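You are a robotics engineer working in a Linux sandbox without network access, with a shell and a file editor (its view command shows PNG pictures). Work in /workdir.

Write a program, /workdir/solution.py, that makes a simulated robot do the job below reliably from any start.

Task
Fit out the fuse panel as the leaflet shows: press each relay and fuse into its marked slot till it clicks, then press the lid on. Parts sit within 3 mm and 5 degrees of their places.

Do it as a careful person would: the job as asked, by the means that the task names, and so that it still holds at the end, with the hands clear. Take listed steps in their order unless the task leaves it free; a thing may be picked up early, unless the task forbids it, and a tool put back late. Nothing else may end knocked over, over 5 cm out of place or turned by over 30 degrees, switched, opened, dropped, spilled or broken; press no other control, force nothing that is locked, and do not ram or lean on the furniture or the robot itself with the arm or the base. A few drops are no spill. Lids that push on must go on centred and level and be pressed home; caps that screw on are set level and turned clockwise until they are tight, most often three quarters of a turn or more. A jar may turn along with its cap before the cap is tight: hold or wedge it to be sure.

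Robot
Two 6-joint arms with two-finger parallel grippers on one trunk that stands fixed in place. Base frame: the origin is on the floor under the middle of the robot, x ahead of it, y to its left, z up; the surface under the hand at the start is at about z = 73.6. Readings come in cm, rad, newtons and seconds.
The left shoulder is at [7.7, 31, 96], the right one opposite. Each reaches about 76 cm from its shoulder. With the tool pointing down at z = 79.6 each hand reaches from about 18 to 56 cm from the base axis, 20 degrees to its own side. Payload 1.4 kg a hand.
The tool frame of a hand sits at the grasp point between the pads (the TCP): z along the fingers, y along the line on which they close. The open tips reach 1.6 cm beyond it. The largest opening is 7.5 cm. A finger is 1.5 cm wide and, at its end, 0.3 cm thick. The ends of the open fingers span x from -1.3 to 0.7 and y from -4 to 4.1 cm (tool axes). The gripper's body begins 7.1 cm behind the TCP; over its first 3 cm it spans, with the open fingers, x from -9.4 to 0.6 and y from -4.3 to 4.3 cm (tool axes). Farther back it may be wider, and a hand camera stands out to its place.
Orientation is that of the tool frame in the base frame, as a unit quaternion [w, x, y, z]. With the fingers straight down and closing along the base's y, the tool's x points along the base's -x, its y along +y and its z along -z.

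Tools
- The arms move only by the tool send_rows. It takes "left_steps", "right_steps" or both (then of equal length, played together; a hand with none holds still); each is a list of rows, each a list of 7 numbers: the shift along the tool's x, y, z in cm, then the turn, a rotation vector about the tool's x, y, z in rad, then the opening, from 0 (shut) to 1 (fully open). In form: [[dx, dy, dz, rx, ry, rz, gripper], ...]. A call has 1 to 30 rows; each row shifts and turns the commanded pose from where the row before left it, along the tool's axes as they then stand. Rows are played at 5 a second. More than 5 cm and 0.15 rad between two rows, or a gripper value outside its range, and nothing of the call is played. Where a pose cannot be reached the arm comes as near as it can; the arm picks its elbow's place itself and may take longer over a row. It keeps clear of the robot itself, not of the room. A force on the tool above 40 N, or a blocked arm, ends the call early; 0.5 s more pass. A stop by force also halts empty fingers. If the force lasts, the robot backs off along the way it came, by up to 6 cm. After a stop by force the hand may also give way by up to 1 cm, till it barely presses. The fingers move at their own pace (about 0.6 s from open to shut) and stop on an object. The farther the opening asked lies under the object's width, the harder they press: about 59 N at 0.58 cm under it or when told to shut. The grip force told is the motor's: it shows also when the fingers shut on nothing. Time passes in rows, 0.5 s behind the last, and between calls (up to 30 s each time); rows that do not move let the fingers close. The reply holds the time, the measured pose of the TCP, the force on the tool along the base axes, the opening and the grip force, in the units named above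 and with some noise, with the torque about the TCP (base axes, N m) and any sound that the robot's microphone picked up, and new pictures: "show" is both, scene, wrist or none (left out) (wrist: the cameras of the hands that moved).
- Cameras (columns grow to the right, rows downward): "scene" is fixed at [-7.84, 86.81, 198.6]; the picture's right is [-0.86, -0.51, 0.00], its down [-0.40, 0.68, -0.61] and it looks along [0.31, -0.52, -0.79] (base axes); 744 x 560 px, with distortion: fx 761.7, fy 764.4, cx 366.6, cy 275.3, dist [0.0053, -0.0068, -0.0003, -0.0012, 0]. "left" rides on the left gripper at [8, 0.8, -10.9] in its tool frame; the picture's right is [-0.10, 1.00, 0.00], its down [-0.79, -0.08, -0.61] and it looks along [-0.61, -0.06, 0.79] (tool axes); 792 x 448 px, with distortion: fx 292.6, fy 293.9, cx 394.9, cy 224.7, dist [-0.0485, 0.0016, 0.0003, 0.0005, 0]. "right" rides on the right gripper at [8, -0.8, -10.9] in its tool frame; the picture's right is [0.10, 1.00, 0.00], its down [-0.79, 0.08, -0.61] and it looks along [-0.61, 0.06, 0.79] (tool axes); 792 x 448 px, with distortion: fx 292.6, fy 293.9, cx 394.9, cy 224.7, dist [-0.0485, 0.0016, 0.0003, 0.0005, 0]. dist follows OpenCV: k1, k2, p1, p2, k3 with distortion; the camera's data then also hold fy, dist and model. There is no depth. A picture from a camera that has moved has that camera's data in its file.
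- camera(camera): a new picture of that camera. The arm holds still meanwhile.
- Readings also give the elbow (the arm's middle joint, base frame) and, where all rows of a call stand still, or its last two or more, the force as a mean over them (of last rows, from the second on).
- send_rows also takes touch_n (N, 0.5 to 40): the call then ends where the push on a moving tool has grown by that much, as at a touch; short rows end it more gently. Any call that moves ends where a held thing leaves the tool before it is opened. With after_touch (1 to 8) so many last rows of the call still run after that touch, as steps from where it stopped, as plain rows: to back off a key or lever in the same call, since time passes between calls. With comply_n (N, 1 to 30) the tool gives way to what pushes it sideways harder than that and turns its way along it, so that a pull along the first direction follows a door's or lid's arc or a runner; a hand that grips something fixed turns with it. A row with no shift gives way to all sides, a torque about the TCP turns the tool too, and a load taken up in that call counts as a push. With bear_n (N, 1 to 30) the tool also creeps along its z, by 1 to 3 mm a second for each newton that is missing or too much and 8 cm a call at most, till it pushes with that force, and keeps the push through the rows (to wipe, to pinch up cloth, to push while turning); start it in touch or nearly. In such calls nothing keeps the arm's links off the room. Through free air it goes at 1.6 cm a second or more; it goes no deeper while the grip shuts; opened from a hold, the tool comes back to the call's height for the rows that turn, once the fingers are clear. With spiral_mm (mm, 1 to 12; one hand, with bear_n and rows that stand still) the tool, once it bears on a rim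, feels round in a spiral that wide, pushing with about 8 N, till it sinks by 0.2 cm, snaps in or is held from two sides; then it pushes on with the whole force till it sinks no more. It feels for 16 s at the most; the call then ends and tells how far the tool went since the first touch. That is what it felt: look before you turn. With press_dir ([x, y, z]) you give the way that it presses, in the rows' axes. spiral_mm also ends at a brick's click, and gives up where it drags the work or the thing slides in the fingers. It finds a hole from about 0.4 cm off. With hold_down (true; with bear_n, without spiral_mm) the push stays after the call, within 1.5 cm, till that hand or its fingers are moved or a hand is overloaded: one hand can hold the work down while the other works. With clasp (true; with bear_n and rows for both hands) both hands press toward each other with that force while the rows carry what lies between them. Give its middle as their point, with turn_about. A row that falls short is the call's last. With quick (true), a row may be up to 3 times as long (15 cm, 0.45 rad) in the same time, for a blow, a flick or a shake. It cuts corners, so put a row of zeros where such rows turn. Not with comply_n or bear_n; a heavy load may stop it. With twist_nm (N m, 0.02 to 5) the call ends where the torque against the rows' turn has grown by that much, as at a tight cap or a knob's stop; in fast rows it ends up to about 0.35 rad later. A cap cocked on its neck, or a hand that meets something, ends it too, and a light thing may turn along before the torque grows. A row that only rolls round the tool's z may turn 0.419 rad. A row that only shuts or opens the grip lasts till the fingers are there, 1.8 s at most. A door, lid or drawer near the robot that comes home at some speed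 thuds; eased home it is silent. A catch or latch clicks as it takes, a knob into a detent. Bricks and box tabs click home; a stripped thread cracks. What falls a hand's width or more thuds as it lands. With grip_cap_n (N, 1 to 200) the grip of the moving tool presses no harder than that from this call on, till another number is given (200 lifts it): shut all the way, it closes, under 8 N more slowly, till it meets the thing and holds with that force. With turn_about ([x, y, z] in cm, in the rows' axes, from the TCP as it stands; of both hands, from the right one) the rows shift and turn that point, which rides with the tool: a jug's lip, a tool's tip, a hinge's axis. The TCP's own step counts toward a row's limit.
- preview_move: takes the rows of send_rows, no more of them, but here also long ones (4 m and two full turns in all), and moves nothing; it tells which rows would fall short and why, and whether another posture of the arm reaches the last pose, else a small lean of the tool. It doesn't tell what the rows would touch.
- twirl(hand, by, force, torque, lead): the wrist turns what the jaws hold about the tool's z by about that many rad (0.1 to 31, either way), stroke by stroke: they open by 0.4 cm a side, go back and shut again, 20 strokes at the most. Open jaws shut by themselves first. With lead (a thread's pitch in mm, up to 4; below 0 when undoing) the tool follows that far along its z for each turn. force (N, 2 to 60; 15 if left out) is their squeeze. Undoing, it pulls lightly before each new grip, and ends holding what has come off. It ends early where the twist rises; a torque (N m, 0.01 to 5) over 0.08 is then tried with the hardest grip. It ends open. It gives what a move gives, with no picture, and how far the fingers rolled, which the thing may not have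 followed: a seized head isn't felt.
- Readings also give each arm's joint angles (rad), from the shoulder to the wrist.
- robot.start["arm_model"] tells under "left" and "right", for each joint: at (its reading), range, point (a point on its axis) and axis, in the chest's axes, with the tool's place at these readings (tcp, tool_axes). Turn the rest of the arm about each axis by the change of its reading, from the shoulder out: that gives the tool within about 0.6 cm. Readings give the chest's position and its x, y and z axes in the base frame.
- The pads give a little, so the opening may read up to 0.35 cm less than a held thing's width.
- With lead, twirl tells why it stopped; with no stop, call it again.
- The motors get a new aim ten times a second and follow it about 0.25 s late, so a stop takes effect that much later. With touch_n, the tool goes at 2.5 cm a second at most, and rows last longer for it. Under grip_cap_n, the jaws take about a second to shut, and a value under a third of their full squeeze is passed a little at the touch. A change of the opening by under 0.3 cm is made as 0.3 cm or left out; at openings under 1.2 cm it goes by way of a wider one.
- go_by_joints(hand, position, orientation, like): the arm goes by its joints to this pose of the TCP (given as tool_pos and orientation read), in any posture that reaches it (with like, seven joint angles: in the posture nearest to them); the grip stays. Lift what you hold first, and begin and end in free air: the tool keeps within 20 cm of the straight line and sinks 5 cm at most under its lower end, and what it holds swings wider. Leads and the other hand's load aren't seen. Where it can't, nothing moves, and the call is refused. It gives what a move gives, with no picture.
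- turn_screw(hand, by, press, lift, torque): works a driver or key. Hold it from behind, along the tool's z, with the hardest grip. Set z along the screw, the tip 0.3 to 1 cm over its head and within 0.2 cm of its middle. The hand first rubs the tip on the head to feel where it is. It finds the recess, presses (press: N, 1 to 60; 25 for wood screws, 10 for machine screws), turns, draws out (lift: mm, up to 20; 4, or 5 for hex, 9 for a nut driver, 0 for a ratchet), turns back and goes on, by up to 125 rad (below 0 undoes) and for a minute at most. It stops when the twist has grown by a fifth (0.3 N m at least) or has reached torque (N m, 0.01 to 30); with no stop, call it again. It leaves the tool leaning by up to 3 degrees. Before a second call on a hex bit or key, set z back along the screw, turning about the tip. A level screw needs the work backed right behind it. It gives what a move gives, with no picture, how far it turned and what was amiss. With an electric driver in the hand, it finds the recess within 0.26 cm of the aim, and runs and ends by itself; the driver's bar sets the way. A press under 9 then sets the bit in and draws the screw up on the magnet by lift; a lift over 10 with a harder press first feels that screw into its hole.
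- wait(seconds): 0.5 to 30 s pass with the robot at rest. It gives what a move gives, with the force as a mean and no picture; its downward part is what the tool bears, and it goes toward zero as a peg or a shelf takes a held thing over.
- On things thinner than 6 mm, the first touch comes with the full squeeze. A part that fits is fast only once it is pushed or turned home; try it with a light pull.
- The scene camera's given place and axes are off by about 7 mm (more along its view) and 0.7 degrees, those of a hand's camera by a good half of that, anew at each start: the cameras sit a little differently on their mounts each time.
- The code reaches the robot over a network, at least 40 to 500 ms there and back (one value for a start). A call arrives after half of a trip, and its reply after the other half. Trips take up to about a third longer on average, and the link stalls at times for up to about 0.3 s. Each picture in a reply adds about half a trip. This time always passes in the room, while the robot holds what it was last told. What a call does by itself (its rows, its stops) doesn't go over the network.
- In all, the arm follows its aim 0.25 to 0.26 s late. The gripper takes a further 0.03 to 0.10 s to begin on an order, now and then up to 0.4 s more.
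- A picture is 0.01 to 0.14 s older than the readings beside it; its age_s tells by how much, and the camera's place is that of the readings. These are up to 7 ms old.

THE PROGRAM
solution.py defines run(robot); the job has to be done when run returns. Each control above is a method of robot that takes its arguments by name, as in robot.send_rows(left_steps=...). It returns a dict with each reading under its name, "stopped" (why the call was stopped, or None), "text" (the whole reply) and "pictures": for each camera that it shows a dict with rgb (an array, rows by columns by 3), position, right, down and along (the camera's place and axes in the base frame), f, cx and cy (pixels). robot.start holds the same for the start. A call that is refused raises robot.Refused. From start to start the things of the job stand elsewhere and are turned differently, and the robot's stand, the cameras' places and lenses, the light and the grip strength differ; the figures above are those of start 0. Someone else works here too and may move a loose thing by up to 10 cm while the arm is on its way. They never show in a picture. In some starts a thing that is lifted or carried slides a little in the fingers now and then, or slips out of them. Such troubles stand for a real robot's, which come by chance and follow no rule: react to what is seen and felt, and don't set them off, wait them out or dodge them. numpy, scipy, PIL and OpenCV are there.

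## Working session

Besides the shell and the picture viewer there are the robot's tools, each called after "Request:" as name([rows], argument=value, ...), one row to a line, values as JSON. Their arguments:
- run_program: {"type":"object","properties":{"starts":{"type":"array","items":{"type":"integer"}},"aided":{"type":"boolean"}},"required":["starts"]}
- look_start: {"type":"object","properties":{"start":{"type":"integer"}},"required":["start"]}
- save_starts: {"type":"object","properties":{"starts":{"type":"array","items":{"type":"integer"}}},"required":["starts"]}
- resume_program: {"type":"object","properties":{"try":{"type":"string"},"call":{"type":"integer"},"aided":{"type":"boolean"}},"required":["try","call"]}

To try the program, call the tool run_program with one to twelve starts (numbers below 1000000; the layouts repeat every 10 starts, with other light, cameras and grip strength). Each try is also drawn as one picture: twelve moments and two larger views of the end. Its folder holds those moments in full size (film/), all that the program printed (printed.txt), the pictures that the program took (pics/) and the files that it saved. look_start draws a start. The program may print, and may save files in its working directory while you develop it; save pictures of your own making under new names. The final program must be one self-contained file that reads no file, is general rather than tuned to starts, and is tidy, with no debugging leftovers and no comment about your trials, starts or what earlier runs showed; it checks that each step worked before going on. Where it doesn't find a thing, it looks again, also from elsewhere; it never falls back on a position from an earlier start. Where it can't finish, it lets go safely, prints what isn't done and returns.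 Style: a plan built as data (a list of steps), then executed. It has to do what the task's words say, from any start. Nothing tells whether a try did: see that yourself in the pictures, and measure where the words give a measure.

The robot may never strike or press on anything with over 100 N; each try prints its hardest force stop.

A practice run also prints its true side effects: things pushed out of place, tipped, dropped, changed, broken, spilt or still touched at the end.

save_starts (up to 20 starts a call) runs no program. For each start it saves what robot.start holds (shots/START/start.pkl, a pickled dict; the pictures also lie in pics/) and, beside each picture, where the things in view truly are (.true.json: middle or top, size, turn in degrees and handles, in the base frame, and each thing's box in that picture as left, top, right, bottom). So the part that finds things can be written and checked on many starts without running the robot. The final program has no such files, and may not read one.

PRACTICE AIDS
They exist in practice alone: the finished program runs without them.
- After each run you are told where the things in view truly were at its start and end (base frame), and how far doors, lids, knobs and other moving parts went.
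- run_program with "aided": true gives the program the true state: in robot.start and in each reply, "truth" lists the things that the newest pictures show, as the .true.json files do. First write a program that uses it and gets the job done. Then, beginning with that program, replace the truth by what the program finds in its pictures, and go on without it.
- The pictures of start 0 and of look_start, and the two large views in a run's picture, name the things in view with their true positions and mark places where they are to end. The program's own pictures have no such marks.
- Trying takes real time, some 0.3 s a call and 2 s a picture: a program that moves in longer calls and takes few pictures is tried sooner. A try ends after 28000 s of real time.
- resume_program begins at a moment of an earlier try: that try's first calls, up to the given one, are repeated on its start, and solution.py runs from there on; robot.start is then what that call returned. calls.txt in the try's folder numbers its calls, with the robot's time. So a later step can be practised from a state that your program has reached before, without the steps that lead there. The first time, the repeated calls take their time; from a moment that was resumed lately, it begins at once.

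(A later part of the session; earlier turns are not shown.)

```bash
cd /workdir && cat src/99_run.py && cat src/90_handling.py
```

```text
# ---------------------------------------------------------------- the job

ATTEMPTS = 20
SLOTS = list(np.ndindex(3, 5))


class Worker(Fitter):
    """Does the steps of the job, planning anew after each move and each setback."""

    def __init__(self, robot):
        super().__init__(robot)
        self.upset = False

    def loose(self, kind=None):
        return [thing for thing in self.bench.things if thing.shape in (FUSE, RELAY, LID)
                and not thing.seated and kind in (None, thing.kind)]

    def recover(self):
        """Gets the hands empty and off the work."""
        for arm in self.arms:
            thing = arm.load
            if arm.adrift:
                arm.anchor()
            if thing and arm.width < 0.5:
                thing.pose = shifted(thing.pose, (arm.pose[:3, 3] - thing.place) * [1, 1, 0])
                thing.lost, arm.load = True, None
            if arm.load:
                self.rise(arm)
                self.make(self.plan_put_down(arm))
            elif arm.pose[2, 3] < self.bench.level + 11:
                self.let_go(arm, FINGER_ROOM * (arm.opening < arm.width - 0.3))
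        self.upset = any(arm.adrift for arm in self.arms)

    def persist(self, next_move, attempts=ATTEMPTS):
        """Makes move after move, till there is no next one."""
        reason, self.failed = "it is out of sight or reach", {arm: [] for arm in self.arms}
        for _ in range(attempts):
            try:
                if self.upset:
                    self.recover()
                move = next_move()
                if move is None:
                    return
                if np.isinf(move.cost):
                    break
                self.make(move)
            except Setback as setback:
                self.upset, reason = True, setback
        raise Setback(reason)

    def make(self, move):
        """Makes the move. The posture in which it fails is shunned from then on."""
        start = move.thing.pose
        try:
            getattr(self, move.action)(move)
        except Setback:
            self.failed[move.arm].append(move.arm.kin.solve((move.goal if move.arm.load else start) @ move.grasp))
            raise

    def find_lost(self):
        for thing in self.loose():
            if thing.lost:
                self.search(thing)

    def seat(self, row, column):
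        return self.panel.pose @ frame(origin=slot_centre(row, column) + (FUSE if row else RELAY).half * UP)

    def plan_move(self, things, seat, direct=True):
        """The easiest move that brings one of the things nearer to the seat. Dragging and raking are last resorts."""
        moves = [self.plan_carry(thing, seat, direct) for thing in things]
        if all(move.cost > 9 for move in moves):
            moves += [self.plan_topple(thing) if thing.on_edge else self.plan_drag(thing, seat) for thing in things if not thing.seated]
        if all(np.isinf(move.cost) for move in moves):
            moves += [self.plan_rake(thing, lid) for thing, lid in product(things, self.loose("lid"))
                      if thing.small and not thing.seated and self.reach(thing.place) > 66]
        return min(moves, key=lambda move: move.cost, default=Move(np.inf))

    def plan_rake(self, part, lid):
        """A part beyond the fingers' reach is drawn in with the lid, which may have to be taken anew first."""
        poses, pulls, costs = self.rakings(part, lid)
        if np.isinf(costs).all():
            return Move(np.inf)
        move = self.plan_move([lid], poses[costs.argmin()])
        return replace(move, action="rake", part=part, pull=pulls[costs.argmin()]) if move.action == "fit" else move

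    def plan_aside(self, thing):
        """A move that takes the thing to a handy place on the bench."""
        return self.plan_move([thing], self.seat(1, 2), direct=False)

    def gather(self):
        """Brings in the parts that could not be grasped where they lie once the panel is full, as far as it can."""
        full = Thing("parts", Shape(((0, 0, 1), (6, 10.5, 1.6))), self.panel.pose)

        def next_move():
            self.find_lost()
            self.bench.things.append(full)
            awkward = [thing for thing in self.loose() if thing.shape is not LID
                       and np.isinf(self.grasp_effort(thing.shape, thing.pose[None], self.bench.without(thing)).min())]
            self.bench.things.remove(full)
            awkward.sort(key=lambda thing: min(length(thing.place - arm.kin.base) for arm in self.arms))
            return next((move for move in map(self.plan_aside, awkward) if np.isfinite(move.cost)), None)

        with suppress(Setback):
            self.persist(next_move, 3 * ATTEMPTS)

    def occupant(self, kind, seat):
        return next((thing for thing in self.bench.things
                     if thing.seated and thing.shape is shape_of(kind) and length(thing.place - seat[:3, 3]) < PITCH / 2), None)

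    def plan_rejection(self, thing):
        """A thing that will not click is taken out again. A pale relay may have been mistaken for the other kind."""
        thing.pushes = 0
        for other in self.loose():
            if {thing.kind, other.kind} == {"FAN", "MAIN"}:
                thing.kind, other.kind = other.kind, thing.kind
                break
        return self.plan_aside(thing)

    def plan_install(self, kind, seat, twin=None):
        """The next move toward filling the seat, if any.

        Where the hand has no room at the seat for a fuse as it comes off the bench, the fuse goes into the other
        slot of its rating first, and is taken from there anew.
        """
        thing = self.occupant(kind, seat)
        if thing:
            return None if thing.clicked else self.plan_push(thing) if thing.pushes < 2 else self.plan_rejection(thing)
        self.find_lost()
        if not self.loose(kind):
            self.search(Thing(kind, shape_of(kind), self.panel.pose))
        things, blocker = self.loose(kind), self.blocker(shape_of(kind), seat)
        if blocker:
            return self.plan_aside(blocker)
        if things and twin is not None and np.all(self.outlook(things[0], seat, self.bench.without())[1][2:] > 9):
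            return self.plan_install(kind, twin) or self.plan_carry(self.occupant(kind, twin), seat)
        return self.plan_move(things, seat)

    def fill_slot(self, row, column):
        """Also fills an earlier slot again that has given up its part for this one."""
        kind, seat = LEAFLET[row][column], self.seat(row, column)
        twin = next((slot for slot in SLOTS if LEAFLET[slot[0]][slot[1]] == kind and slot != (row, column)), None)
        self.persist(lambda: self.plan_install(kind, seat, twin and self.seat(*twin)))
        if twin and twin < (row, column):
            self.persist(lambda: self.plan_install(kind, self.seat(*twin)))

    def close_lid(self):
        self.persist(lambda: self.plan_install("lid", raised(self.panel.pose, LID.half[2] - SEAT_DEPTH)))

    def withdraw(self):
        for arm in self.arms:
            self.persist(lambda: self.park(arm))


@dataclass(frozen=True)
class Step:
    """A step is begun only when all steps of the earlier stages are done, unless it is always due."""

    stage: int
    title: str
    action: callable
    arguments: tuple = ()
    always: bool = False


PLAN = [
    Step(0, "find the panel", Worker.find_panel),
    Step(1, "look over the bench", Worker.survey),
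    Step(2, "learn the arms' errors", Worker.learn_errors),
    Step(3, "find the parts", Worker.take_stock),
    Step(4, "bring the parts within reach", Worker.gather),
    *(Step(5, f"fit {LEAFLET[row][column]} into slot {column + 1} of row {row + 1}", Worker.fill_slot, (row, column))
      for row, column in SLOTS),
    Step(6, "press the lid on", Worker.close_lid),
    Step(7, "take the hands away", Worker.withdraw, always=True),
]


def execute(worker, plan):
    """Does the steps stage by stage; one that fails gets a second go at the end of its stage. Gives what is left, and why."""
    undone = dict.fromkeys(plan, "an earlier step is not done")
    for step in sorted(2 * plan, key=lambda step: step.stage):
        if step in undone and (step.always or all(other.stage >= step.stage for other in undone)):
            try:
                step.action(worker, *step.arguments)
                del undone[step]
            except Setback as setback:
                undone[step] = setback
    return undone


def run(robot):
    for step, reason in execute(Worker(robot), PLAN).items():
        print(f"Not done: {step.title} ({reason}).")
# ---------------------------------------------------------------- handling

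DRAG_SLIP = 0.055
LID_WEIGHT = 2.0


class Handler(Planner):
    """Picks things up, puts them down and drags them."""

    def hover(self, arm, pose, height):
        """Goes to that height over the tool pose, and gives the view from there."""
        goal = self.bench.over(pose, height)
        self.travel(arm, arm.kin.solve(goal), still=1, show="wrist")
        view = arm.look()
        arm.anchor()
        if length(difference(goal, arm.pose)[:3]) > (5 if arm.load and arm.load.shape is LID else 2.5):
            raise Setback(f"something holds the {arm.name} arm back")
        return view

    def approach(self, move, opening, height):
        move.arm.opening = opening
        self.confirm(move.thing, self.hover(move.arm, move.thing.pose @ move.grasp, height))

    def settle(self, arm, pose, tolerance, tries=3):
        """Corrects the tool's place till it is within the tolerance along each of its axes."""
        for _ in range(tries):
            if np.all(np.abs(difference(pose, arm.pose)[:3]) < tolerance):
                break
            arm.slide(pose, 0.3)

    def rise(self, arm, height=5.0):
        """Lifts the hand as far as it can reach, up to that height. Tells whether it has come free."""
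        poses = self.bench.over(arm.pose, np.linspace(height, 1, 5))
        goal = poses[np.argmax(arm.kin.margin(arm.kin.solve(poses)) > 0.01)]
        arm.slide(goal)
        if length(difference(goal, arm.pose)[:3]) > 1.5:
            arm.anchor()
        return length(difference(goal, arm.pose)[:3]) < 2.5

    def grip(self, move):
        """Shuts the fingers on the thing and notes how it sits between them. Close looks help only from above."""
        arm, thing, shape = move.arm, move.thing, move.thing.shape
        from_above = (thing.pose @ move.grasp)[2, 0] > -0.5
        self.approach(move, grip_width(shape) + finger_room(thing), shape.hover)
        arm.slide(raised(thing.pose @ move.grasp, 1.4), still=1, show="wrist" if from_above else "none")
        if from_above:
            self.refine(thing, arm.look(), 0.45)
        self.settle(arm, thing.pose @ move.grasp, [0.17, 0.25, 0.2])
        off, thing.lost = difference(thing.pose @ move.grasp, arm.pose), True
        if length(off[:3]) > 0.6:
            raise Setback(f"something keeps the fingers from the {thing.kind}")
        arm.set_opening(0, show="wrist")
        if not -0.4 < arm.width - grip_width(shape, move.grasp) < 0.08:
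            thing.seated = False
            raise Setback(f"the fingers missed the {thing.kind}")
        view, hold = arm.look(), inverse(nudge(move.grasp, off * [1, 0, 1, 0, 1, 0]))
        if from_above and self.hidden(thing, view) == 0 and shape is not LID:
            pose, _ = snap(view, shape.grip, view.tool @ hold, level_spread(thing.pose, 0.15, 0.01), 0.3, held=True)
            hold = inverse(view.tool) @ pose
        arm.load, arm.hold, arm.imprint, thing.lost = thing, hold, Imprint(view, shape, hold), False
        return view

    def pull_out(self, arm):
        """Pulls harder and harder, till the held thing comes out of its seat."""
        thing, tool, point = arm.load, arm.pose, arm.hold[:3, 3]
        thing.seated = False
        for force in range(3, 30, 3):
            arm.ramp((arm.pushing(raised(tool, 0.3), force * UP, point), 3))
            if (arm.pose_under(force * UP, point) - tool)[2, 3] > 1:
                return
        thing.seated = True
        self.let_go(arm, 0.6)
        raise Setback(f"the {thing.kind} is stuck")

    def pick(self, move):
        view = self.grip(move)
        if move.thing.seated:
            self.pull_out(move.arm)
        self.rise(move.arm, move.thing.shape.hover)
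        if self.hidden(move.thing, view):
            move.arm.imprint = Imprint(move.arm.look(), move.thing.shape, move.arm.hold)

    def bring(self, arm, pose, height):
        """Carries the held thing to over that pose. Gives the view from there, and whether the thing has slid."""
        view = self.hover(arm, pose @ inverse(arm.hold), height)
        if abs(arm.width - arm.imprint.width) > 0.4:
            raise Setback(f"the {arm.load.kind} has slipped")
        slide = arm.imprint.slide(view)
        if slide is not None:
            arm.hold = slide @ arm.hold
            arm.imprint = Imprint(view, arm.load.shape, arm.hold)
        return view, slide is not None

    def let_go(self, arm, room=FINGER_ROOM):
        arm.load = None
        arm.set_opening(arm.width + room)
        self.rise(arm)

    def put_down(self, move):
        arm, thing, pose = move.arm, move.thing, move.goal
        self.bring(arm, pose, thing.shape.hover - 2)
        tool = pose @ inverse(arm.hold)
        arm.slide(raised(tool, 0.4))
        arm.ramp((arm.pushing(tool, -1.5 * UP, arm.hold[:3, 3]), 4))
        thing.pose = shifted(pose, ((arm.pose @ arm.hold)[:3, 3] - pose[:3, 3]) * [1, 1, 0])
        self.let_go(arm)

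    def carry(self, move):
        self.pick(move)
        self.put_down(move)

    def paces(self, arm, start, end, grasp):
        """Tool poses, one to a row, that take a thing along; slowly, as joints that trail their commands would lift the tips."""
        step, shares = difference(start, end), np.linspace(0, 1, 41)
        turns = np.abs(np.diff(arm.kin.solve(nudge(start, np.outer(shares, step)) @ grasp), axis=0)).max(axis=1)
        rows = np.append(0, np.cumsum(np.maximum(turns / 0.018, length(step[:3]) / 20)))
        return nudge(start, np.outer(np.interp([0, 0, 0.3, *np.arange(1, rows[-1] + 1)], rows, shares), step)) @ grasp

    def drag(self, move):
        arm, thing = move.arm, move.thing
        self.approach(move, 1.2 if abs((thing.pose @ move.grasp)[2, 1]) < 0.1 else 0.0, 3)
        tools, bearing = self.paces(arm, thing.pose, move.goal, move.grasp), 8 if thing.shape is LID else 4
        self.settle(arm, raised(tools[0], 0.4), 0.2)
        arm.ramp((arm.pushing(tools[0], -0.7 * bearing * UP), 4))
        arm.stroke(tools, bearing * (0.3 * unit(move.goal[:3, 3] - thing.place) - UP))
        arm.ramp((arm.pushing(arm.pose_under(-bearing * UP), -2 * UP), 2))
        thing.pose = shifted(move.goal, (arm.pose - tools[-1] - DRAG_SLIP * (move.goal - thing.pose))[:3, 3] * [1, 1, 0])
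        self.rise(arm, 3.5)
        thing.lost = thing.shape is LID
        if not thing.lost:
            arm.set_opening(FULL_OPENING - 2, show="wrist")
            self.confirm(thing, arm.look())

    def topple(self, move):
        self.approach(move, 0.0, 3)
        move.thing.lost = True
        for pose in move.thing.pose, move.goal:
            move.arm.slide(pose @ move.grasp, 0.2)
        self.rise(move.arm)

    def rake(self, move):
        """The lid is lowered with its weight borne, and then left to lie on the part while it is drawn back."""
        arm, part = move.arm, move.part
        self.pick(move)
        self.bring(arm, move.goal, LID.hover)
        tools = self.paces(arm, move.goal, shifted(move.goal, move.pull), inverse(arm.hold))
        part.pose, part.lost = shifted(part.pose, move.pull), True
        arm.ramp(*((arm.pushing(raised(tools[0], height), LID_WEIGHT * UP, arm.hold[:3, 3]), 6) for height in (3, 0)))
        arm.stroke(tools, unit(move.pull) - 0.7 * UP)
        self.rise(arm, LID.hover)
        self.put_down(self.plan_put_down(arm))
```

```bash
cd /workdir && cat src/10_geometry.py src/20_things.py src/60_bench.py src/80_moving.py
```

```text
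"""Fits out the fuse panel: the relays, the two rows of fuses, then the lid.

Lengths are in cm, angles in rad, forces in N. A pose is a 4 x 4 matrix in the base frame.
"""
import re
from contextlib import suppress
from copy import copy
from dataclasses import dataclass, replace
from itertools import product

import cv2
import numpy as np
from scipy.optimize import least_squares
from scipy.spatial.transform import Rotation

# ---------------------------------------------------------------- geometry

UP = np.array([0.0, 0.0, 1.0])
CORNERS = np.array(list(product((-1.0, 1.0), repeat=3)))


class Setback(Exception):
    """A step did not work out; looking again and planning anew may help."""


def length(vectors):
    return np.linalg.norm(vectors, axis=-1)


def unit(vectors):
    return vectors / np.maximum(length(vectors), 1e-12)[..., None]


def rot(vectors):
    vectors = np.array(vectors, float)
    return Rotation.from_rotvec(vectors.reshape(-1, 3)).as_matrix().reshape(*vectors.shape, 3)


def rotvec(pose):
    return Rotation.from_matrix(pose[..., :3, :3]).as_rotvec()


def frame(axes=np.eye(3), origin=(0, 0, 0)):
    pose = np.zeros((*np.broadcast_shapes(np.shape(axes)[:-2], np.shape(origin)[:-1]), 4, 4))
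    pose[..., :3, :3], pose[..., :3, 3], pose[..., 3, 3] = axes, origin, 1
    return pose


def inverse(pose):
    back = np.swapaxes(pose[..., :3, :3], -1, -2)
    return frame(back, -(back @ pose[..., :3, 3:])[..., 0])


def apply(pose, points):
    points = np.asarray(points, float)
    origin = pose[..., :3, 3] if points.ndim == 1 else pose[..., None, :3, 3]
    return points @ np.swapaxes(pose[..., :3, :3], -1, -2) + origin


def shifted(pose, shift):
    return frame(pose[..., :3, :3], pose[..., :3, 3] + shift)


def raised(pose, height):
    return shifted(pose, np.multiply.outer(height, UP))


def nudge(pose, step):
    """The pose after a shift and a turn along its own axes."""
    return pose @ frame(rot(step[..., 3:]), step[..., :3])


def difference(pose, other):
    """The step that nudges the pose onto the other."""
    between = inverse(pose) @ other
    return np.concatenate([between[..., :3, 3], rotvec(between)], axis=-1)


def heading(angle):
    return np.stack([np.cos(angle), np.sin(angle), np.zeros_like(angle)], axis=-1)


def level_pose(yaw, origin=(0, 0, 0)):
    return frame(rot(np.multiply.outer(yaw, UP)), origin)


def tool_axes(yaw, lean):
    """Fingers down, camera on the side opposite to yaw; lean swings the tips toward yaw."""
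    ahead, lean = heading(yaw), np.asarray(lean)[..., None]
    z = np.sin(lean) * ahead - np.cos(lean) * UP
    y = np.broadcast_to(np.cross(UP, ahead), z.shape)
    return np.stack([np.cross(y, z), y, z], axis=-1)


def lowest(points):
    """The middle of the lowest of the points."""
    weights = np.exp(-10 * (points[..., 2:] - points[..., 2:].min(axis=-2, keepdims=True)))
    return (weights * points).sum(axis=-2) / weights.sum(axis=-2)


def grid(*axes):
    return np.stack(np.meshgrid(*axes, indexing="ij"), axis=-1).reshape(-1, len(axes)).astype(float)


def blur(image, sigma):
    return cv2.GaussianBlur(np.asarray(image, np.float32), (0, 0), sigma)


def fill_hull(image, pixels, value):
    hull = cv2.convexHull(np.round(np.clip(pixels, -5000, 5000) * 16).astype(np.int32).reshape(-1, 2))
    cv2.fillConvexPoly(image, hull, value, shift=4)
    return image


def sample(image, pixels):
    flat = np.asarray(pixels, np.float32).reshape(-1, pixels.shape[-2], 2)
    values = cv2.remap(image, flat, None, cv2.INTER_LINEAR)
    return values.reshape(*pixels.shape[:-1], *image.shape[2:])
# ---------------------------------------------------------------- the things of the job


class Shape:
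    """A thing made of boxes (centre, half size). The first is its body; z is up once it is fitted.

    Its rests are the poses in which it can lie or stand on a level top, given as quarter turns about x, y and z.
    Its grip is the box by which it is held; it is lifted and lowered straight by its hover height.
    """

    def __init__(self, *boxes, rests=((0, 0, 0),), grip=0, hover=5.0):
        self.boxes, self.hover = np.array(boxes, float), hover
        self.body, self.grip, self.half = self.boxes[0], self.boxes[grip], self.boxes[0, 1]
        self.corners = self.boxes[:, :1] + CORNERS * self.boxes[:, 1:]
        self.points = np.vstack([centre + grid(*(np.linspace(-h, h, 2 + int(h / 1.5)) for h in half))
                                 for centre, half in self.boxes])
        turned = frame(Rotation.from_euler("XYZ", np.array(rests) * np.pi / 2).as_matrix())
        self.rests = raised(turned, -apply(turned, self.points)[..., 2].min(axis=-1))


@dataclass(eq=False)
class Thing:
    """A lost thing has to be searched for; a vouched one is taken to be in its place, whatever a picture shows."""

    kind: str
    shape: Shape
    pose: np.ndarray
    seated: bool = False
    clicked: bool = False
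    lost: bool = False
    vouched: bool = False
    doubts: int = 0
    slides: int = 0
    pushes: int = 0

    @property
    def place(self):
        return self.pose[:3, 3]

    @property
    def small(self):
        return self.shape in (FUSE, RELAY)

    @property
    def on_edge(self):
        return self.shape is FUSE and abs(self.pose[2, 0]) < 0.5


PITCH = 4.4
PANEL_HALF = np.array([6.6, 11.0])
PANEL_HEIGHT = 4.0
SEAT_DEPTH = 1.2
PANEL = Shape(((0, 0, -2), (6.6, 11, 2)), ((0, 0, -3.5), (6.6, 13.2, 0.5)), ((7.6, 0, -2.3), (1, 1.3, 1.3)))
FUSE = Shape(((0, 0, 0), (0.45, 1.45, 1.05)), *(((0, y, -1.65), (0.04, 0.4, 0.6)) for y in (-0.8, 0.8)),
             rests=[(0, -1, 0), (1, 0, 0), (0, 2, 0)])
RELAY = Shape(((0, 0, 0), (1.4, 1.4, 1.3)), *(((x, y, -1.9), (0.04, 0.32, 0.6)) for x, y in grid([-0.8, 0.8], [-0.8, 0.8])),
              rests=[(0, -1, 1), (0, -1, 0), (0, 2, 0), (0, 0, 0)])
LID = Shape(((0, 0, 0), (7, 11.4, 2.5)), ((0, 0, 3.5), (0.8, 3, 1)), grip=1, hover=9.0)
STANDS = Shape(((0, 0, 0), (5, 10.5, 0.9))), Shape(((0, 0, 0), (2.6, 10, 0.9)))
COLOURS = {
    "FAN": (150, 150, 150), "MAIN": (225, 225, 220), "PUMP": (150, 90, 55),
    "20 A": (235, 215, 50), "30 A": (65, 185, 75), "40 A": (240, 140, 45),
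    "50 A": (205, 50, 40), "60 A": (50, 110, 205),
}
LEAFLET = [["FAN", "FAN", "MAIN", "PUMP", "PUMP"],
           ["60 A", "40 A", "50 A", "40 A", "60 A"],
           ["20 A", "30 A", "30 A", "50 A", "20 A"]]


def shape_of(kind):
    return LID if kind == "lid" else RELAY if kind in LEAFLET[0] else FUSE


def slot_centre(row, column):
    """Panel axes: x to the relay row, y to the left, z up from its top."""
    return np.array([(1 - row) * PITCH, (2 - column) * PITCH, 0.0])
# ---------------------------------------------------------------- the bench

CELL = 0.25
MAP_ORIGIN = np.array([-45.0, -115.0])
MAP_SIZE = (640, 920)
TALL, WALL = 32.0, 200.0
PLATE_CENTRE, PLATE_HALF = np.array([0, 0, -12.2]), np.array([17.7, 45.7, 2.4])


def disc(radius):
    return cv2.getStructuringElement(cv2.MORPH_ELLIPSE, (2 * round(radius / CELL) + 1,) * 2)


def opened(mask, radius):
    return cv2.morphologyEx(mask.astype(np.uint8), cv2.MORPH_OPEN, disc(radius)) > 0


def distance_to(mask):
    return np.minimum(cv2.distanceTransform((~mask).astype(np.uint8), cv2.DIST_L2, 5) * CELL, 99)


def cells(points):
    return (np.asarray(points)[..., :2] - MAP_ORIGIN) / CELL


def look_up(chart, points):
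    index = np.clip(cells(points) + 0.5, 0, np.array(MAP_SIZE) - 1).astype(np.int32)
    return chart[index[..., 1], index[..., 0]]


def blank_map():
    return np.zeros(MAP_SIZE[::-1], np.float32)


class Bench:
    """What is known of the bench top: its level, where it is bare, and the things on it."""

    def __init__(self, level, chest, hands):
        self.level, self.chest, self.things = level, chest, []
        self.robot_outline = np.vstack([apply(chest, CORNERS * (PLATE_HALF + 6)), *hands])
        self.top = self.bare = blank_map() > 0
        self.fixed = self.inland = blank_map()

    def from_above(self, view, image, height=0.0):
        to_world = np.array([[CELL, 0, MAP_ORIGIN[0]], [0, CELL, MAP_ORIGIN[1]], [0, 0, self.level + height], [0, 0, 1]])
        return view.from_above(image, to_world, MAP_SIZE)

    def sharpness(self, view, height=0.0):
        """How many of the view's pixels fall on each square cm at that height; none do behind large things."""
        x, y = (MAP_ORIGIN[i] + CELL * np.arange(MAP_SIZE[i], dtype=np.float32) - view.pose[i, 3] for i in (0, 1))
        above = view.pose[2, 3] - self.level - height
        density = view.lens[0, 0] ** 2 * above / (np.add.outer(y ** 2, x ** 2) + above ** 2) ** 1.5
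        density, eye = np.clip(density, 0, 150).astype(np.float32), view.pose[:3, 3]
        for thing in self.things:
            rays = apply(thing.pose, thing.shape.corners[0, 1::2]) - eye
            if not thing.small and 1 < -rays[0, 2] < above:
                fill_hull(density, cells(eye + [rays, rays * above / -rays[0, 2]]), 0)
        return density * self.from_above(view, cv2.erode(view.clear, np.ones((9, 9))), height)

    def chart(self, views):
        """Marks as bare what any view shows as bench, and as tall what no known thing explains."""
        votes = sum(self.from_above(view, cv2.erode(benchness(view.rgb), np.ones((2, 2)))) * self.sharpness(view) for view in views)
        count, labels, stats, _ = cv2.connectedComponentsWithStats(opened(votes > 4, 1).astype(np.uint8))
        if count < 2:
            raise Setback("the bench is not in sight")
        areas = stats[1:, cv2.CC_STAT_AREA]
        outline = np.argwhere(np.isin(labels, 1 + np.flatnonzero(areas > 0.15 * areas.max())))[:, ::-1]
        self.top = fill_hull(blank_map(), outline, 1) > 0
        self.bare = self.top & (votes > 4)
        room = fill_hull(blank_map(), np.vstack([outline, cells(self.robot_outline)]), 1) > 0
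        plate = fill_hull(blank_map(), cells(apply(self.chest, CORNERS * PLATE_HALF)), 1) > 0
        self.inland = distance_to(plate | ~self.top)
        unknown = self.top & ~self.bare & (distance_to(plate) > 6) & (distance_to(self.heights(self.things) > 0) > 1.5)
        self.fixed = np.where(room, np.where(opened(unknown, 2.5), TALL, 0), WALL).astype(np.float32)

    def overlay(self, views, kind, heights):
        """How much each place looks like the kind of thing at all of those heights, over all views."""
        total, weights = blank_map(), blank_map() + 20
        for view in views:
            weight, alike = np.min([self.sharpness(view, height) for height in heights], axis=0) ** 1.5, likeness(view, kind)
            total += weight * np.min([self.from_above(view, alike, height) for height in heights], axis=0)
            weights += weight
        return total / weights

    def over(self, poses, height):
        """The poses raised by that height; near the robot's plate, which overhangs the bench, on a slant away from it."""
        local, core = (inverse(self.chest) @ poses)[..., :3, 3], PLATE_HALF - 3
        away = (local - np.clip(local, -core, core)) * [1, 1, 0] @ self.chest[:3, :3].T
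        return shifted(raised(poses, height), unit(away) * np.clip(7.5 - length(away), 0, height)[..., None])

    def heights(self, things):
        boxes = [box for thing in things for box in apply(thing.pose, thing.shape.corners)]
        chart = blank_map()
        for box in sorted(boxes, key=lambda box: box[:, 2].max()):
            fill_hull(chart, cells(box), box[:, 2].max() - self.level)
        return chart

    def without(self, *things):
        return Obstacles(self, np.maximum(self.fixed, self.heights([t for t in self.things if t not in things])))


class Obstacles:
    """Tells how far points are from the things on the bench and from the robot's trunk."""

    STEPS = np.array([1.05, 1.9, 2.9, 4.1, 5.1, 7.1, 10, TALL, WALL], np.float32)

    def __init__(self, bench, heights):
        self.bench = bench
        self.flat = np.stack([distance_to(heights > low) for low in (0, *self.STEPS[:-1])], axis=-1)

    def distance(self, points):
        flat = look_up(self.flat, points)
        above = (points[..., 2:] - self.bench.level).astype(np.float32) - self.STEPS
        return np.where(flat > 0, np.hypot(flat, np.maximum(above, 0)), np.maximum(above, -2)).min(axis=-1)

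    def trunk_distance(self, points):
        local = apply(inverse(self.bench.chest), points)
        beyond = np.abs(local - PLATE_CENTRE) - PLATE_HALF
        plate = length(np.maximum(beyond, 0)) + np.minimum(beyond.max(axis=-1), 0)
        x, y, z = np.moveaxis(local, -1, 0)
        shoulders = np.sqrt((x - 6) ** 2 + (np.abs(y) - 30) ** 2 + (z - np.clip(z, -8, 1)) ** 2) - 7.4
        return np.minimum(np.minimum(plate, shoulders), np.hypot(x + 2, y) - 6)

    def clearance(self, arm, postures, opening, other=None):
        """The least room between the arm and anything but the bench top."""
        centres, radii = arm.balls(postures, opening)
        room = (self.distance(centres) - radii).min(axis=-1)
        trunk = self.trunk_distance(centres) - np.clip(radii + 0.4, 2, 3.9)
        trunk[..., -7:-4] = 9
        room = np.minimum(room, trunk.min(axis=-1))
        if other is not None:
            big = radii > 1.55
            for centre, radius in zip(*other):
                room = np.minimum(room, (length(centres[..., big, :] - centre) - radii[big]).min(axis=-1) - radius)
        return room
# ---------------------------------------------------------------- moving about

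BENCH_UNDER_CHEST = 22.0


class Mover:
    """Takes the hands from place to place, clear of everything known."""

    def __init__(self, robot):
        self.robot = robot
        chest = frame(np.transpose(robot.start["chest axes"]), robot.start["chest position"])
        self.arms = [Arm(robot, name, chest) for name in ("left", "right")]
        self.random = np.random.default_rng(0)
        hands = [apply(arm.pose, CORNERS * 12) for arm in self.arms]
        self.bench = Bench(chest[2, 3] - BENCH_UNDER_CHEST, chest, hands)
        self.parking = {arm: self.drawn_in(arm, arm.joints[0]) for arm in self.arms}

    def drawn_in(self, arm, swing):
        place = arm.kin.base * [1, 1, 0] + 19 * heading(swing) + (self.bench.level + 28) * UP
        return arm.kin.within(arm.kin.solve(frame(tool_axes(swing, 0.0), place)), 0.12)

    def choose_parking(self):
        """An idle arm waits as far out to its side as there is room."""
        obstacles = self.bench.without()
        for arm, swing in product(self.arms, np.arange(-0.3, 1.2, 0.15)):
            posture = self.drawn_in(arm, swing * np.sign(arm.kin.base[1]))
            centres, radii = arm.balls(posture, FULL_OPENING)
            if (obstacles.distance(centres) - radii).min() > 2:
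                self.parking[arm] = posture

    def partner(self, arm):
        return self.arms[arm is self.arms[0]]

    def partner_balls(self, arm, parked=True):
        other = self.partner(arm)
        posture = self.parking[other] if parked else other.posture
        centres, radii = other.balls(posture, other.opening)
        hand = apply(other.kin.forward(posture), [[0, 0, -2], [-4.4, 0, -8], [7, 0, -11.5]])
        return np.vstack([hand, centres[radii > 3.5]]), np.append([6, 7.5, 4], radii[radii > 3.5]) + 2

    def park(self, arm):
        if np.abs(arm.posture - self.parking[arm]).max() > 0.1:
            self.travel(arm, self.parking[arm], alone=False)

    def route(self, arm, goal, obstacles):
        """Postures that lead to the goal: up, across by way of a free posture, and down."""
        kin, start = arm.kin, arm.posture
        other = self.partner_balls(arm, parked=False)
        ends = kin.forward(np.array([start, goal]))
        lifted = kin.solve(raised(ends[:, None], np.array([0, 3, 6, 10, 15, 22])))
        first, last = np.repeat(lifted[0], 6, axis=0), np.tile(lifted[1], (6, 1))
        best = (np.inf, np.inf, None)
        for spread in (0, 0.15, 0.15, 0.3, 0.3, 0.3, 0.3, 0.5, 0.5, 0.5, 0.5, 0.5, 0.7, 0.7, 0.7, 0.7):
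            middle = (first + last) / 2 + spread * self.random.normal(size=first.shape)
            inner = [kin.within(posture, 0.12) for posture in (first, middle, last)]
            corners = np.array(np.broadcast_arrays(start, *inner, goal))
            way = np.vstack([np.linspace(a, b, n) for a, b, n in zip(corners, corners[1:], (6, 16, 16, 6))])
            tool = kin.forward(way)
            centres, radii = arm.balls(way, arm.width)
            room = np.minimum(obstacles.clearance(arm, way, max(arm.width, arm.opening), other),
                              (centres[..., 2] - radii).min(axis=-1) - self.bench.level)
            cost = np.abs(np.diff(corners, axis=0) * [1.5, 1.5, 1, 1, 1, 0.7]).max(axis=-1).sum(axis=0)
            if arm.load:
                load = apply(tool @ arm.hold, arm.load.shape.points)
                gaps = [obstacles.distance(load), obstacles.trunk_distance(load), load[..., 2] - self.bench.level]
                room = np.minimum(room, np.min(gaps, axis=(0, -1)))
                cost += 8 * (not arm.load.small) * (1 - (tool @ arm.hold)[..., 2, 2].min(axis=0))
                cost += 3 * (look_up(self.bench.inland, tool[..., :3, 3]) < 6).mean(axis=0)
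            moved = [length(centres - centres[end]).min(axis=-1) for end in (0, -1)]
            wanted = np.minimum(np.minimum(room[0] + 0.25 * moved[0], room[-1] + 0.25 * moved[1]) - 0.2, 2.5)
            lack = np.maximum(wanted - room, 0).max(axis=0)
            cost += 4 * lack + 20 * np.maximum(np.minimum(wanted, 0.8) - room, 0).max(axis=0)
            choice = cost.argmin()
            if cost[choice] < best[0]:
                best = cost[choice], lack[choice], corners[1:, choice]
            if best[1] < 0.3:
                break
        if best[1] > 2:
            raise Setback(f"the {arm.name} arm has no free way")
        return best[2]

    def travel(self, arm, goal, beside=None, alone=True, **options):
        if alone:
            self.park(self.partner(arm))
        postures = self.route(arm, goal, self.bench.without(arm.load, beside))
        arm.follow(arm.reading_at(postures), **options)
```

```bash
cd /workdir && cat src/zz_dev.py build.py t4.py
```

```text
# ---- DEV
cv2.setNumThreads(1)
import pickle, time, traceback, functools, os, glob, io
np.set_printoptions(precision=2, suppress=True, linewidth=220)
LOGF = open('log.txt', 'w')
CALLS = []; VIEWS = []; MOVES = []; W = None; TRUTH = {}; QUIET = []; SETBACKS = []
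DEG = np.array([1, 1, 1, 57.3, 57.3, 57.3])
def log(*a): print(f'[{len(CALLS)} {CALLS[-1][1].get("clock", 0) if CALLS else 0:.0f}s]', *a, file=LOGF, flush=True)
class Spy:
    def __init__(s, robot): s.r = robot; s.start = robot.start; s.Refused = robot.Refused
    def send_rows(s, **kw): return s.note(kw, s.r.send_rows(**kw))
    def go_by_joints(s, **kw): return s.note(kw, s.r.go_by_joints(**kw))
    def note(s, kw, r):
        CALLS.append((kw, {k: v for k, v in r.items() if k not in ('pictures', 'text')}))
        extra = [l for l in r['text'].split('\n') if not l.startswith(('left_', 'right_', 'chest', 'clock', 'left joints', 'right joints', 'stops so far'))]
        if r['stopped'] or extra: log('  !!', r['stopped'], extra)
        if os.path.exists('/workdir/STOP') or r['clock'] > s.start['clock'] + float(OPT.get('cap', 2400)) or len(SETBACKS) > int(OPT.get('setbacks', 20)): raise KeyboardInterrupt
        return r
    def __getattr__(s, n): return getattr(s.r, n)
def hook(cls, name, pre=False):
    def deco(f):
        old = globals()[name] if cls is None else getattr(cls, name)
        def safe(*a, **k):
            try: f(*a, **k)
            except Exception: log('hook', traceback.format_exc())
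        @functools.wraps(old)
        def new(*a, **k):
            if pre: safe(*a, **k)
            r = old(*a, **k)
            if not pre: safe(r, *a, **k)
            return r
        if cls is None: globals()[name] = new
        else: setattr(cls, name, new)
    return deco
after = hook
def before(cls, name): return hook(cls, name, True)
Thing.rest = property(lambda s: np.argmax(s.shape.rests[:, 2, :3] @ s.pose[2, :3]))
SHAPES = [PANEL, FUSE, RELAY, LID, *STANDS]
def lean_of(T): return round(np.degrees(np.arctan2(-T[2, 0], -T[2, 2])))
def true_near(p):
    T = [t for t in CALLS[-1][1].get('truth', []) if t['name'] in ('relay', 'maxi fuse', 'fuse panel lid')]
    t = min(T, key=lambda t: length(np.array(t['centre']) - p), default=None)
    return t and (t['centre'], t['yaw'], t['tilt'])
@after(View, '__init__')
def _(r, v, picture, arm):
    v.call = len(CALLS)
    v.rec = dict(call=v.call, arm=arm.name, trail=v.trail, width=v.width, errors=arm.errors.copy(), load=arm.load and arm.load.kind, hold=arm.hold, snaps=[],
                 things=W and [(t.kind, SHAPES.index(t.shape), t.pose, t.seated) for t in W.bench.things])
    VIEWS.append(v.rec)
@after(None, 'snap')
def _(r, view, shape, guess, spread, reach=.45, held=False):
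    if not W.views and not QUIET:
        view.rec['snaps'].append((next(i for i, s in enumerate(SHAPES) if any((b == shape).all() for b in s.boxes)), guess, spread, reach, held, *r))
        log('    snap', view.call, 'held' * held, difference(guess, r[0]) * DEG, f'{r[1]:.2f}')
@after(Arm, 'play')
def _(r, arm, commands, **k): MOVES.append((len(CALLS), arm.name, np.array(commands), arm.joints))
@after(Observer, 'take_in')
def _(r, s, *a):
    off = np.array([difference(s.panel.pose, v.pose @ v.sighting[0]) for v in s.views if v.sighting]) * DEG
    log('calib', [sum(v.arm is a and bool(v.sighting) for v in s.views) for a in s.arms], s.panel.place, np.degrees(rotvec(s.panel.pose)[2:]), 'rms', np.sqrt((off ** 2).mean(0)))
@after(Finder, 'spot')
def _(r, s, t, *a, **k):
    QUIET.clear(); r.colour > .3 and log('  spot', t.kind, np.array([r.colour, r.overall, r.clarity]), r.pose[:3, 3], Thing('', t.shape, r.pose).rest)
@before(Finder, 'spot')
def _(*a): QUIET.append(1)
@before(Worker, 'make')
def _(s, m):
    if m.thing: log('MOVE', m.action, m.thing.kind, m.arm.name, f'{m.cost:.1f}', 'lean', lean_of(m.thing.pose @ m.grasp), lean_of(m.goal @ m.grasp), 'X' * int(abs(m.grasp[1, 1]) < .5), m.thing.place, m.goal[:3, 3], 'rest', m.thing.rest)
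@after(Handler, 'settle')
def _(r, s, arm, pose, *a): log('    settled', difference(pose, arm.pose) * DEG)
@after(Handler, 'pick')
def _(r, s, m): log('  picked', m.arm.width, difference(inverse(m.grasp), m.arm.hold) * DEG)
@after(Fitter, 'seen_seat')
def _(r, s, arm, view, seat): log('  seat', difference(seat, r) * DEG)
@after(Fitter, 'rub')
def _(r, s, arm, seat, *sh): log('  rub', difference(seat, r)[:2], true_near(seat[:3, 3]))
@after(Fitter, 'bear_down')
def _(r, s, arm, seat, force): log('  bear', force, f'{r:.2f}', difference(seat, arm.pose @ arm.hold) * DEG, arm.reply[arm.name + '_wrist_force'], true_near(seat[:3, 3]))
@after(Imprint, 'slide')
def _(r, s, view):
    view.rec['imprint'] = s.pivot
    if r is not None: log('  SLID', apply(r, s.pivot) - s.pivot, np.degrees(rotvec(r))[1:2])
@after(Setback, '__init__')
def _(r, e, *a): log('SETBACK', *a); SETBACKS.append(a)
NAMED = dict(PANEL=PANEL, FUSE=FUSE, RELAY=RELAY, LID=LID, S0=STANDS[0], S1=STANDS[1], **{k: v for k, v in globals().items() if isinstance(v, type) and v.__module__ == Arm.__module__})
class Saver(pickle.Pickler):
    def persistent_id(s, o):
        if isinstance(o, Spy): return 'robot'
        if isinstance(o, PanelPrint): return 'marks'
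        if isinstance(o, (type, Shape)): return next((k for k, v in NAMED.items() if v is o), None)
class Loader(pickle.Unpickler):
    def persistent_load(s, k): return PanelPrint(LEAFLET) if k == 'marks' else NAMED[k]
def dump(robot): pickle.dump(dict(start=robot.start, calls=CALLS, views=VIEWS, moves=MOVES), open('log.pkl', 'wb'))
def run(robot):
    global W
    t = time.time(); NAMED['robot'] = spy = Spy(robot); first = 0
    cache = f"/workdir/cache/{os.getcwd().split('start')[-1]}.pkl"
    try:
        if OPT.get('state') or (OPT.get('cache') and os.path.exists(cache)):
            first, W = Loader(open(OPT.get('state') or cache, 'rb')).load()
            if not OPT.get('state'):
                for a in W.arms: a.joints = a.command = a.nominal.rest; a.take(robot.start); a.opening = FULL_OPENING
            if OPT.get('fresh'):
                for a in W.arms: a.take(robot.start); a.command = a.joints; a.opening = min(a.width, 7.5); a.anchor()
        else: W = Worker(spy)
        def wrap(i, step):
            def act(w, *a):
                if i >= 4: Saver(open(f'state{i}_{len(CALLS)}.pkl', 'wb')).dump((i, W)); dump(robot)
                log('STEP', i, step.title)
                try: getattr(W, step.action.__name__)(*a)
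                except Setback as e: log('NOT DONE', step.title, e); raise
                if i == 3: Saver(open(cache, 'wb')).dump((4, W))
            return Step(step.stage, step.title, act, step.arguments, step.always)
        ex = 'experiment' in globals()
        plan = [wrap(i, s) for i, s in enumerate(PLAN) if i >= first and (i < 4 or not ex and i in eval(OPT.get('steps', 'range(99)')))]
        for step, reason in execute(W, plan).items(): print(f"Not done: {step.title} ({reason}).")
        if ex: experiment(W)
    except BaseException: log(traceback.format_exc()); print(traceback.format_exc()[-400:])
    log('END real', round(time.time() - t), 'cpu', round(time.process_time()), 'MB', __import__('resource').getrusage(0).ru_maxrss >> 10)
    dump(robot)
import sys,glob
files=[f for f in sorted(glob.glob('/workdir/src/[0-9]*.py'))]+[a for a in sys.argv[1:] if a.endswith('.py')]
parts=[open(f).read().strip('\n') for f in files]
if 'dev' in sys.argv: parts+=['OPT = '+repr(dict(a.split('=') for a in sys.argv if '=' in a)),open('/workdir/src/zz_dev.py').read()]
s='\n\n\n'.join(parts)+'\n'
compile(s,'solution.py','exec'); open('/workdir/solution.py','w').write(s); print(len(s.splitlines()),'lines')
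"""t4.py [starts]: dry run of the planner from cached states"""
from synth import *
from multiprocessing import Pool
cv2.setNumThreads(1)
def lean(T): return round(np.degrees(np.arctan2(-T[2,0],-T[2,2])))
def f(S):
    o=synth(int(S[1:])) if S[0]=='s' else state(f'cache/{S}.pkl'); o.choose_parking(); t0=time.time(); out=[]; n=[0]
    lost=[t.kind for t in o.bench.things if t.lost]
    for t in o.bench.things: t.lost=False
    def make(m):
        s=f'{m.action[0]}{m.arm.name[0]}'; n[0]+=1
        if m.cost>(4 if m.action=='fit' else 7) or m.thing.shape is LID: s+=f'({lean(m.thing.pose@m.grasp)},{lean(m.goal@m.grasp)}|{m.cost:.0f})'
        if m.action=='drag': s+=f'[{min(length((m.thing.place-a.kin.base)[:2]) for a in o.arms):.0f} d{length(m.goal[:3,3]-m.thing.place):.0f} r{abs((m.goal@m.grasp)[2,1]):.1f}]'
        if m.action=='rake':
            s+=f'[{m.part.kind} {o.reach(m.part.place):.0f}>{o.reach(m.part.place+m.pull):.0f} sl{np.arcsin(abs(m.goal[2,1])):.2f}]'; m.part.pose=shifted(m.part.pose,m.pull); m.goal=m.thing.pose
        m.thing.pose=m.goal; m.thing.seated=m.thing.clicked=m.action=='fit'
        if len(s)>2: out.append(f'{k}:'+s)
    o.make=make; o.search=lambda t:None
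    for k,s in list(enumerate(PLAN))[4:21]:
        try: s.action(o,*s.arguments)
        except Setback as e: out.append(f'{k}:FAIL')
    print(S,f'{time.time()-t0:.0f}s',len(o.bench.things),lost,n[0],'moves',' '.join(out),flush=True)
with Pool(2) as p: p.map(f,sys.argv[1:] or sorted((f[6:-4] for f in glob.glob('cache/*.pkl')),key=lambda s:(s[-1],s)),1)
```

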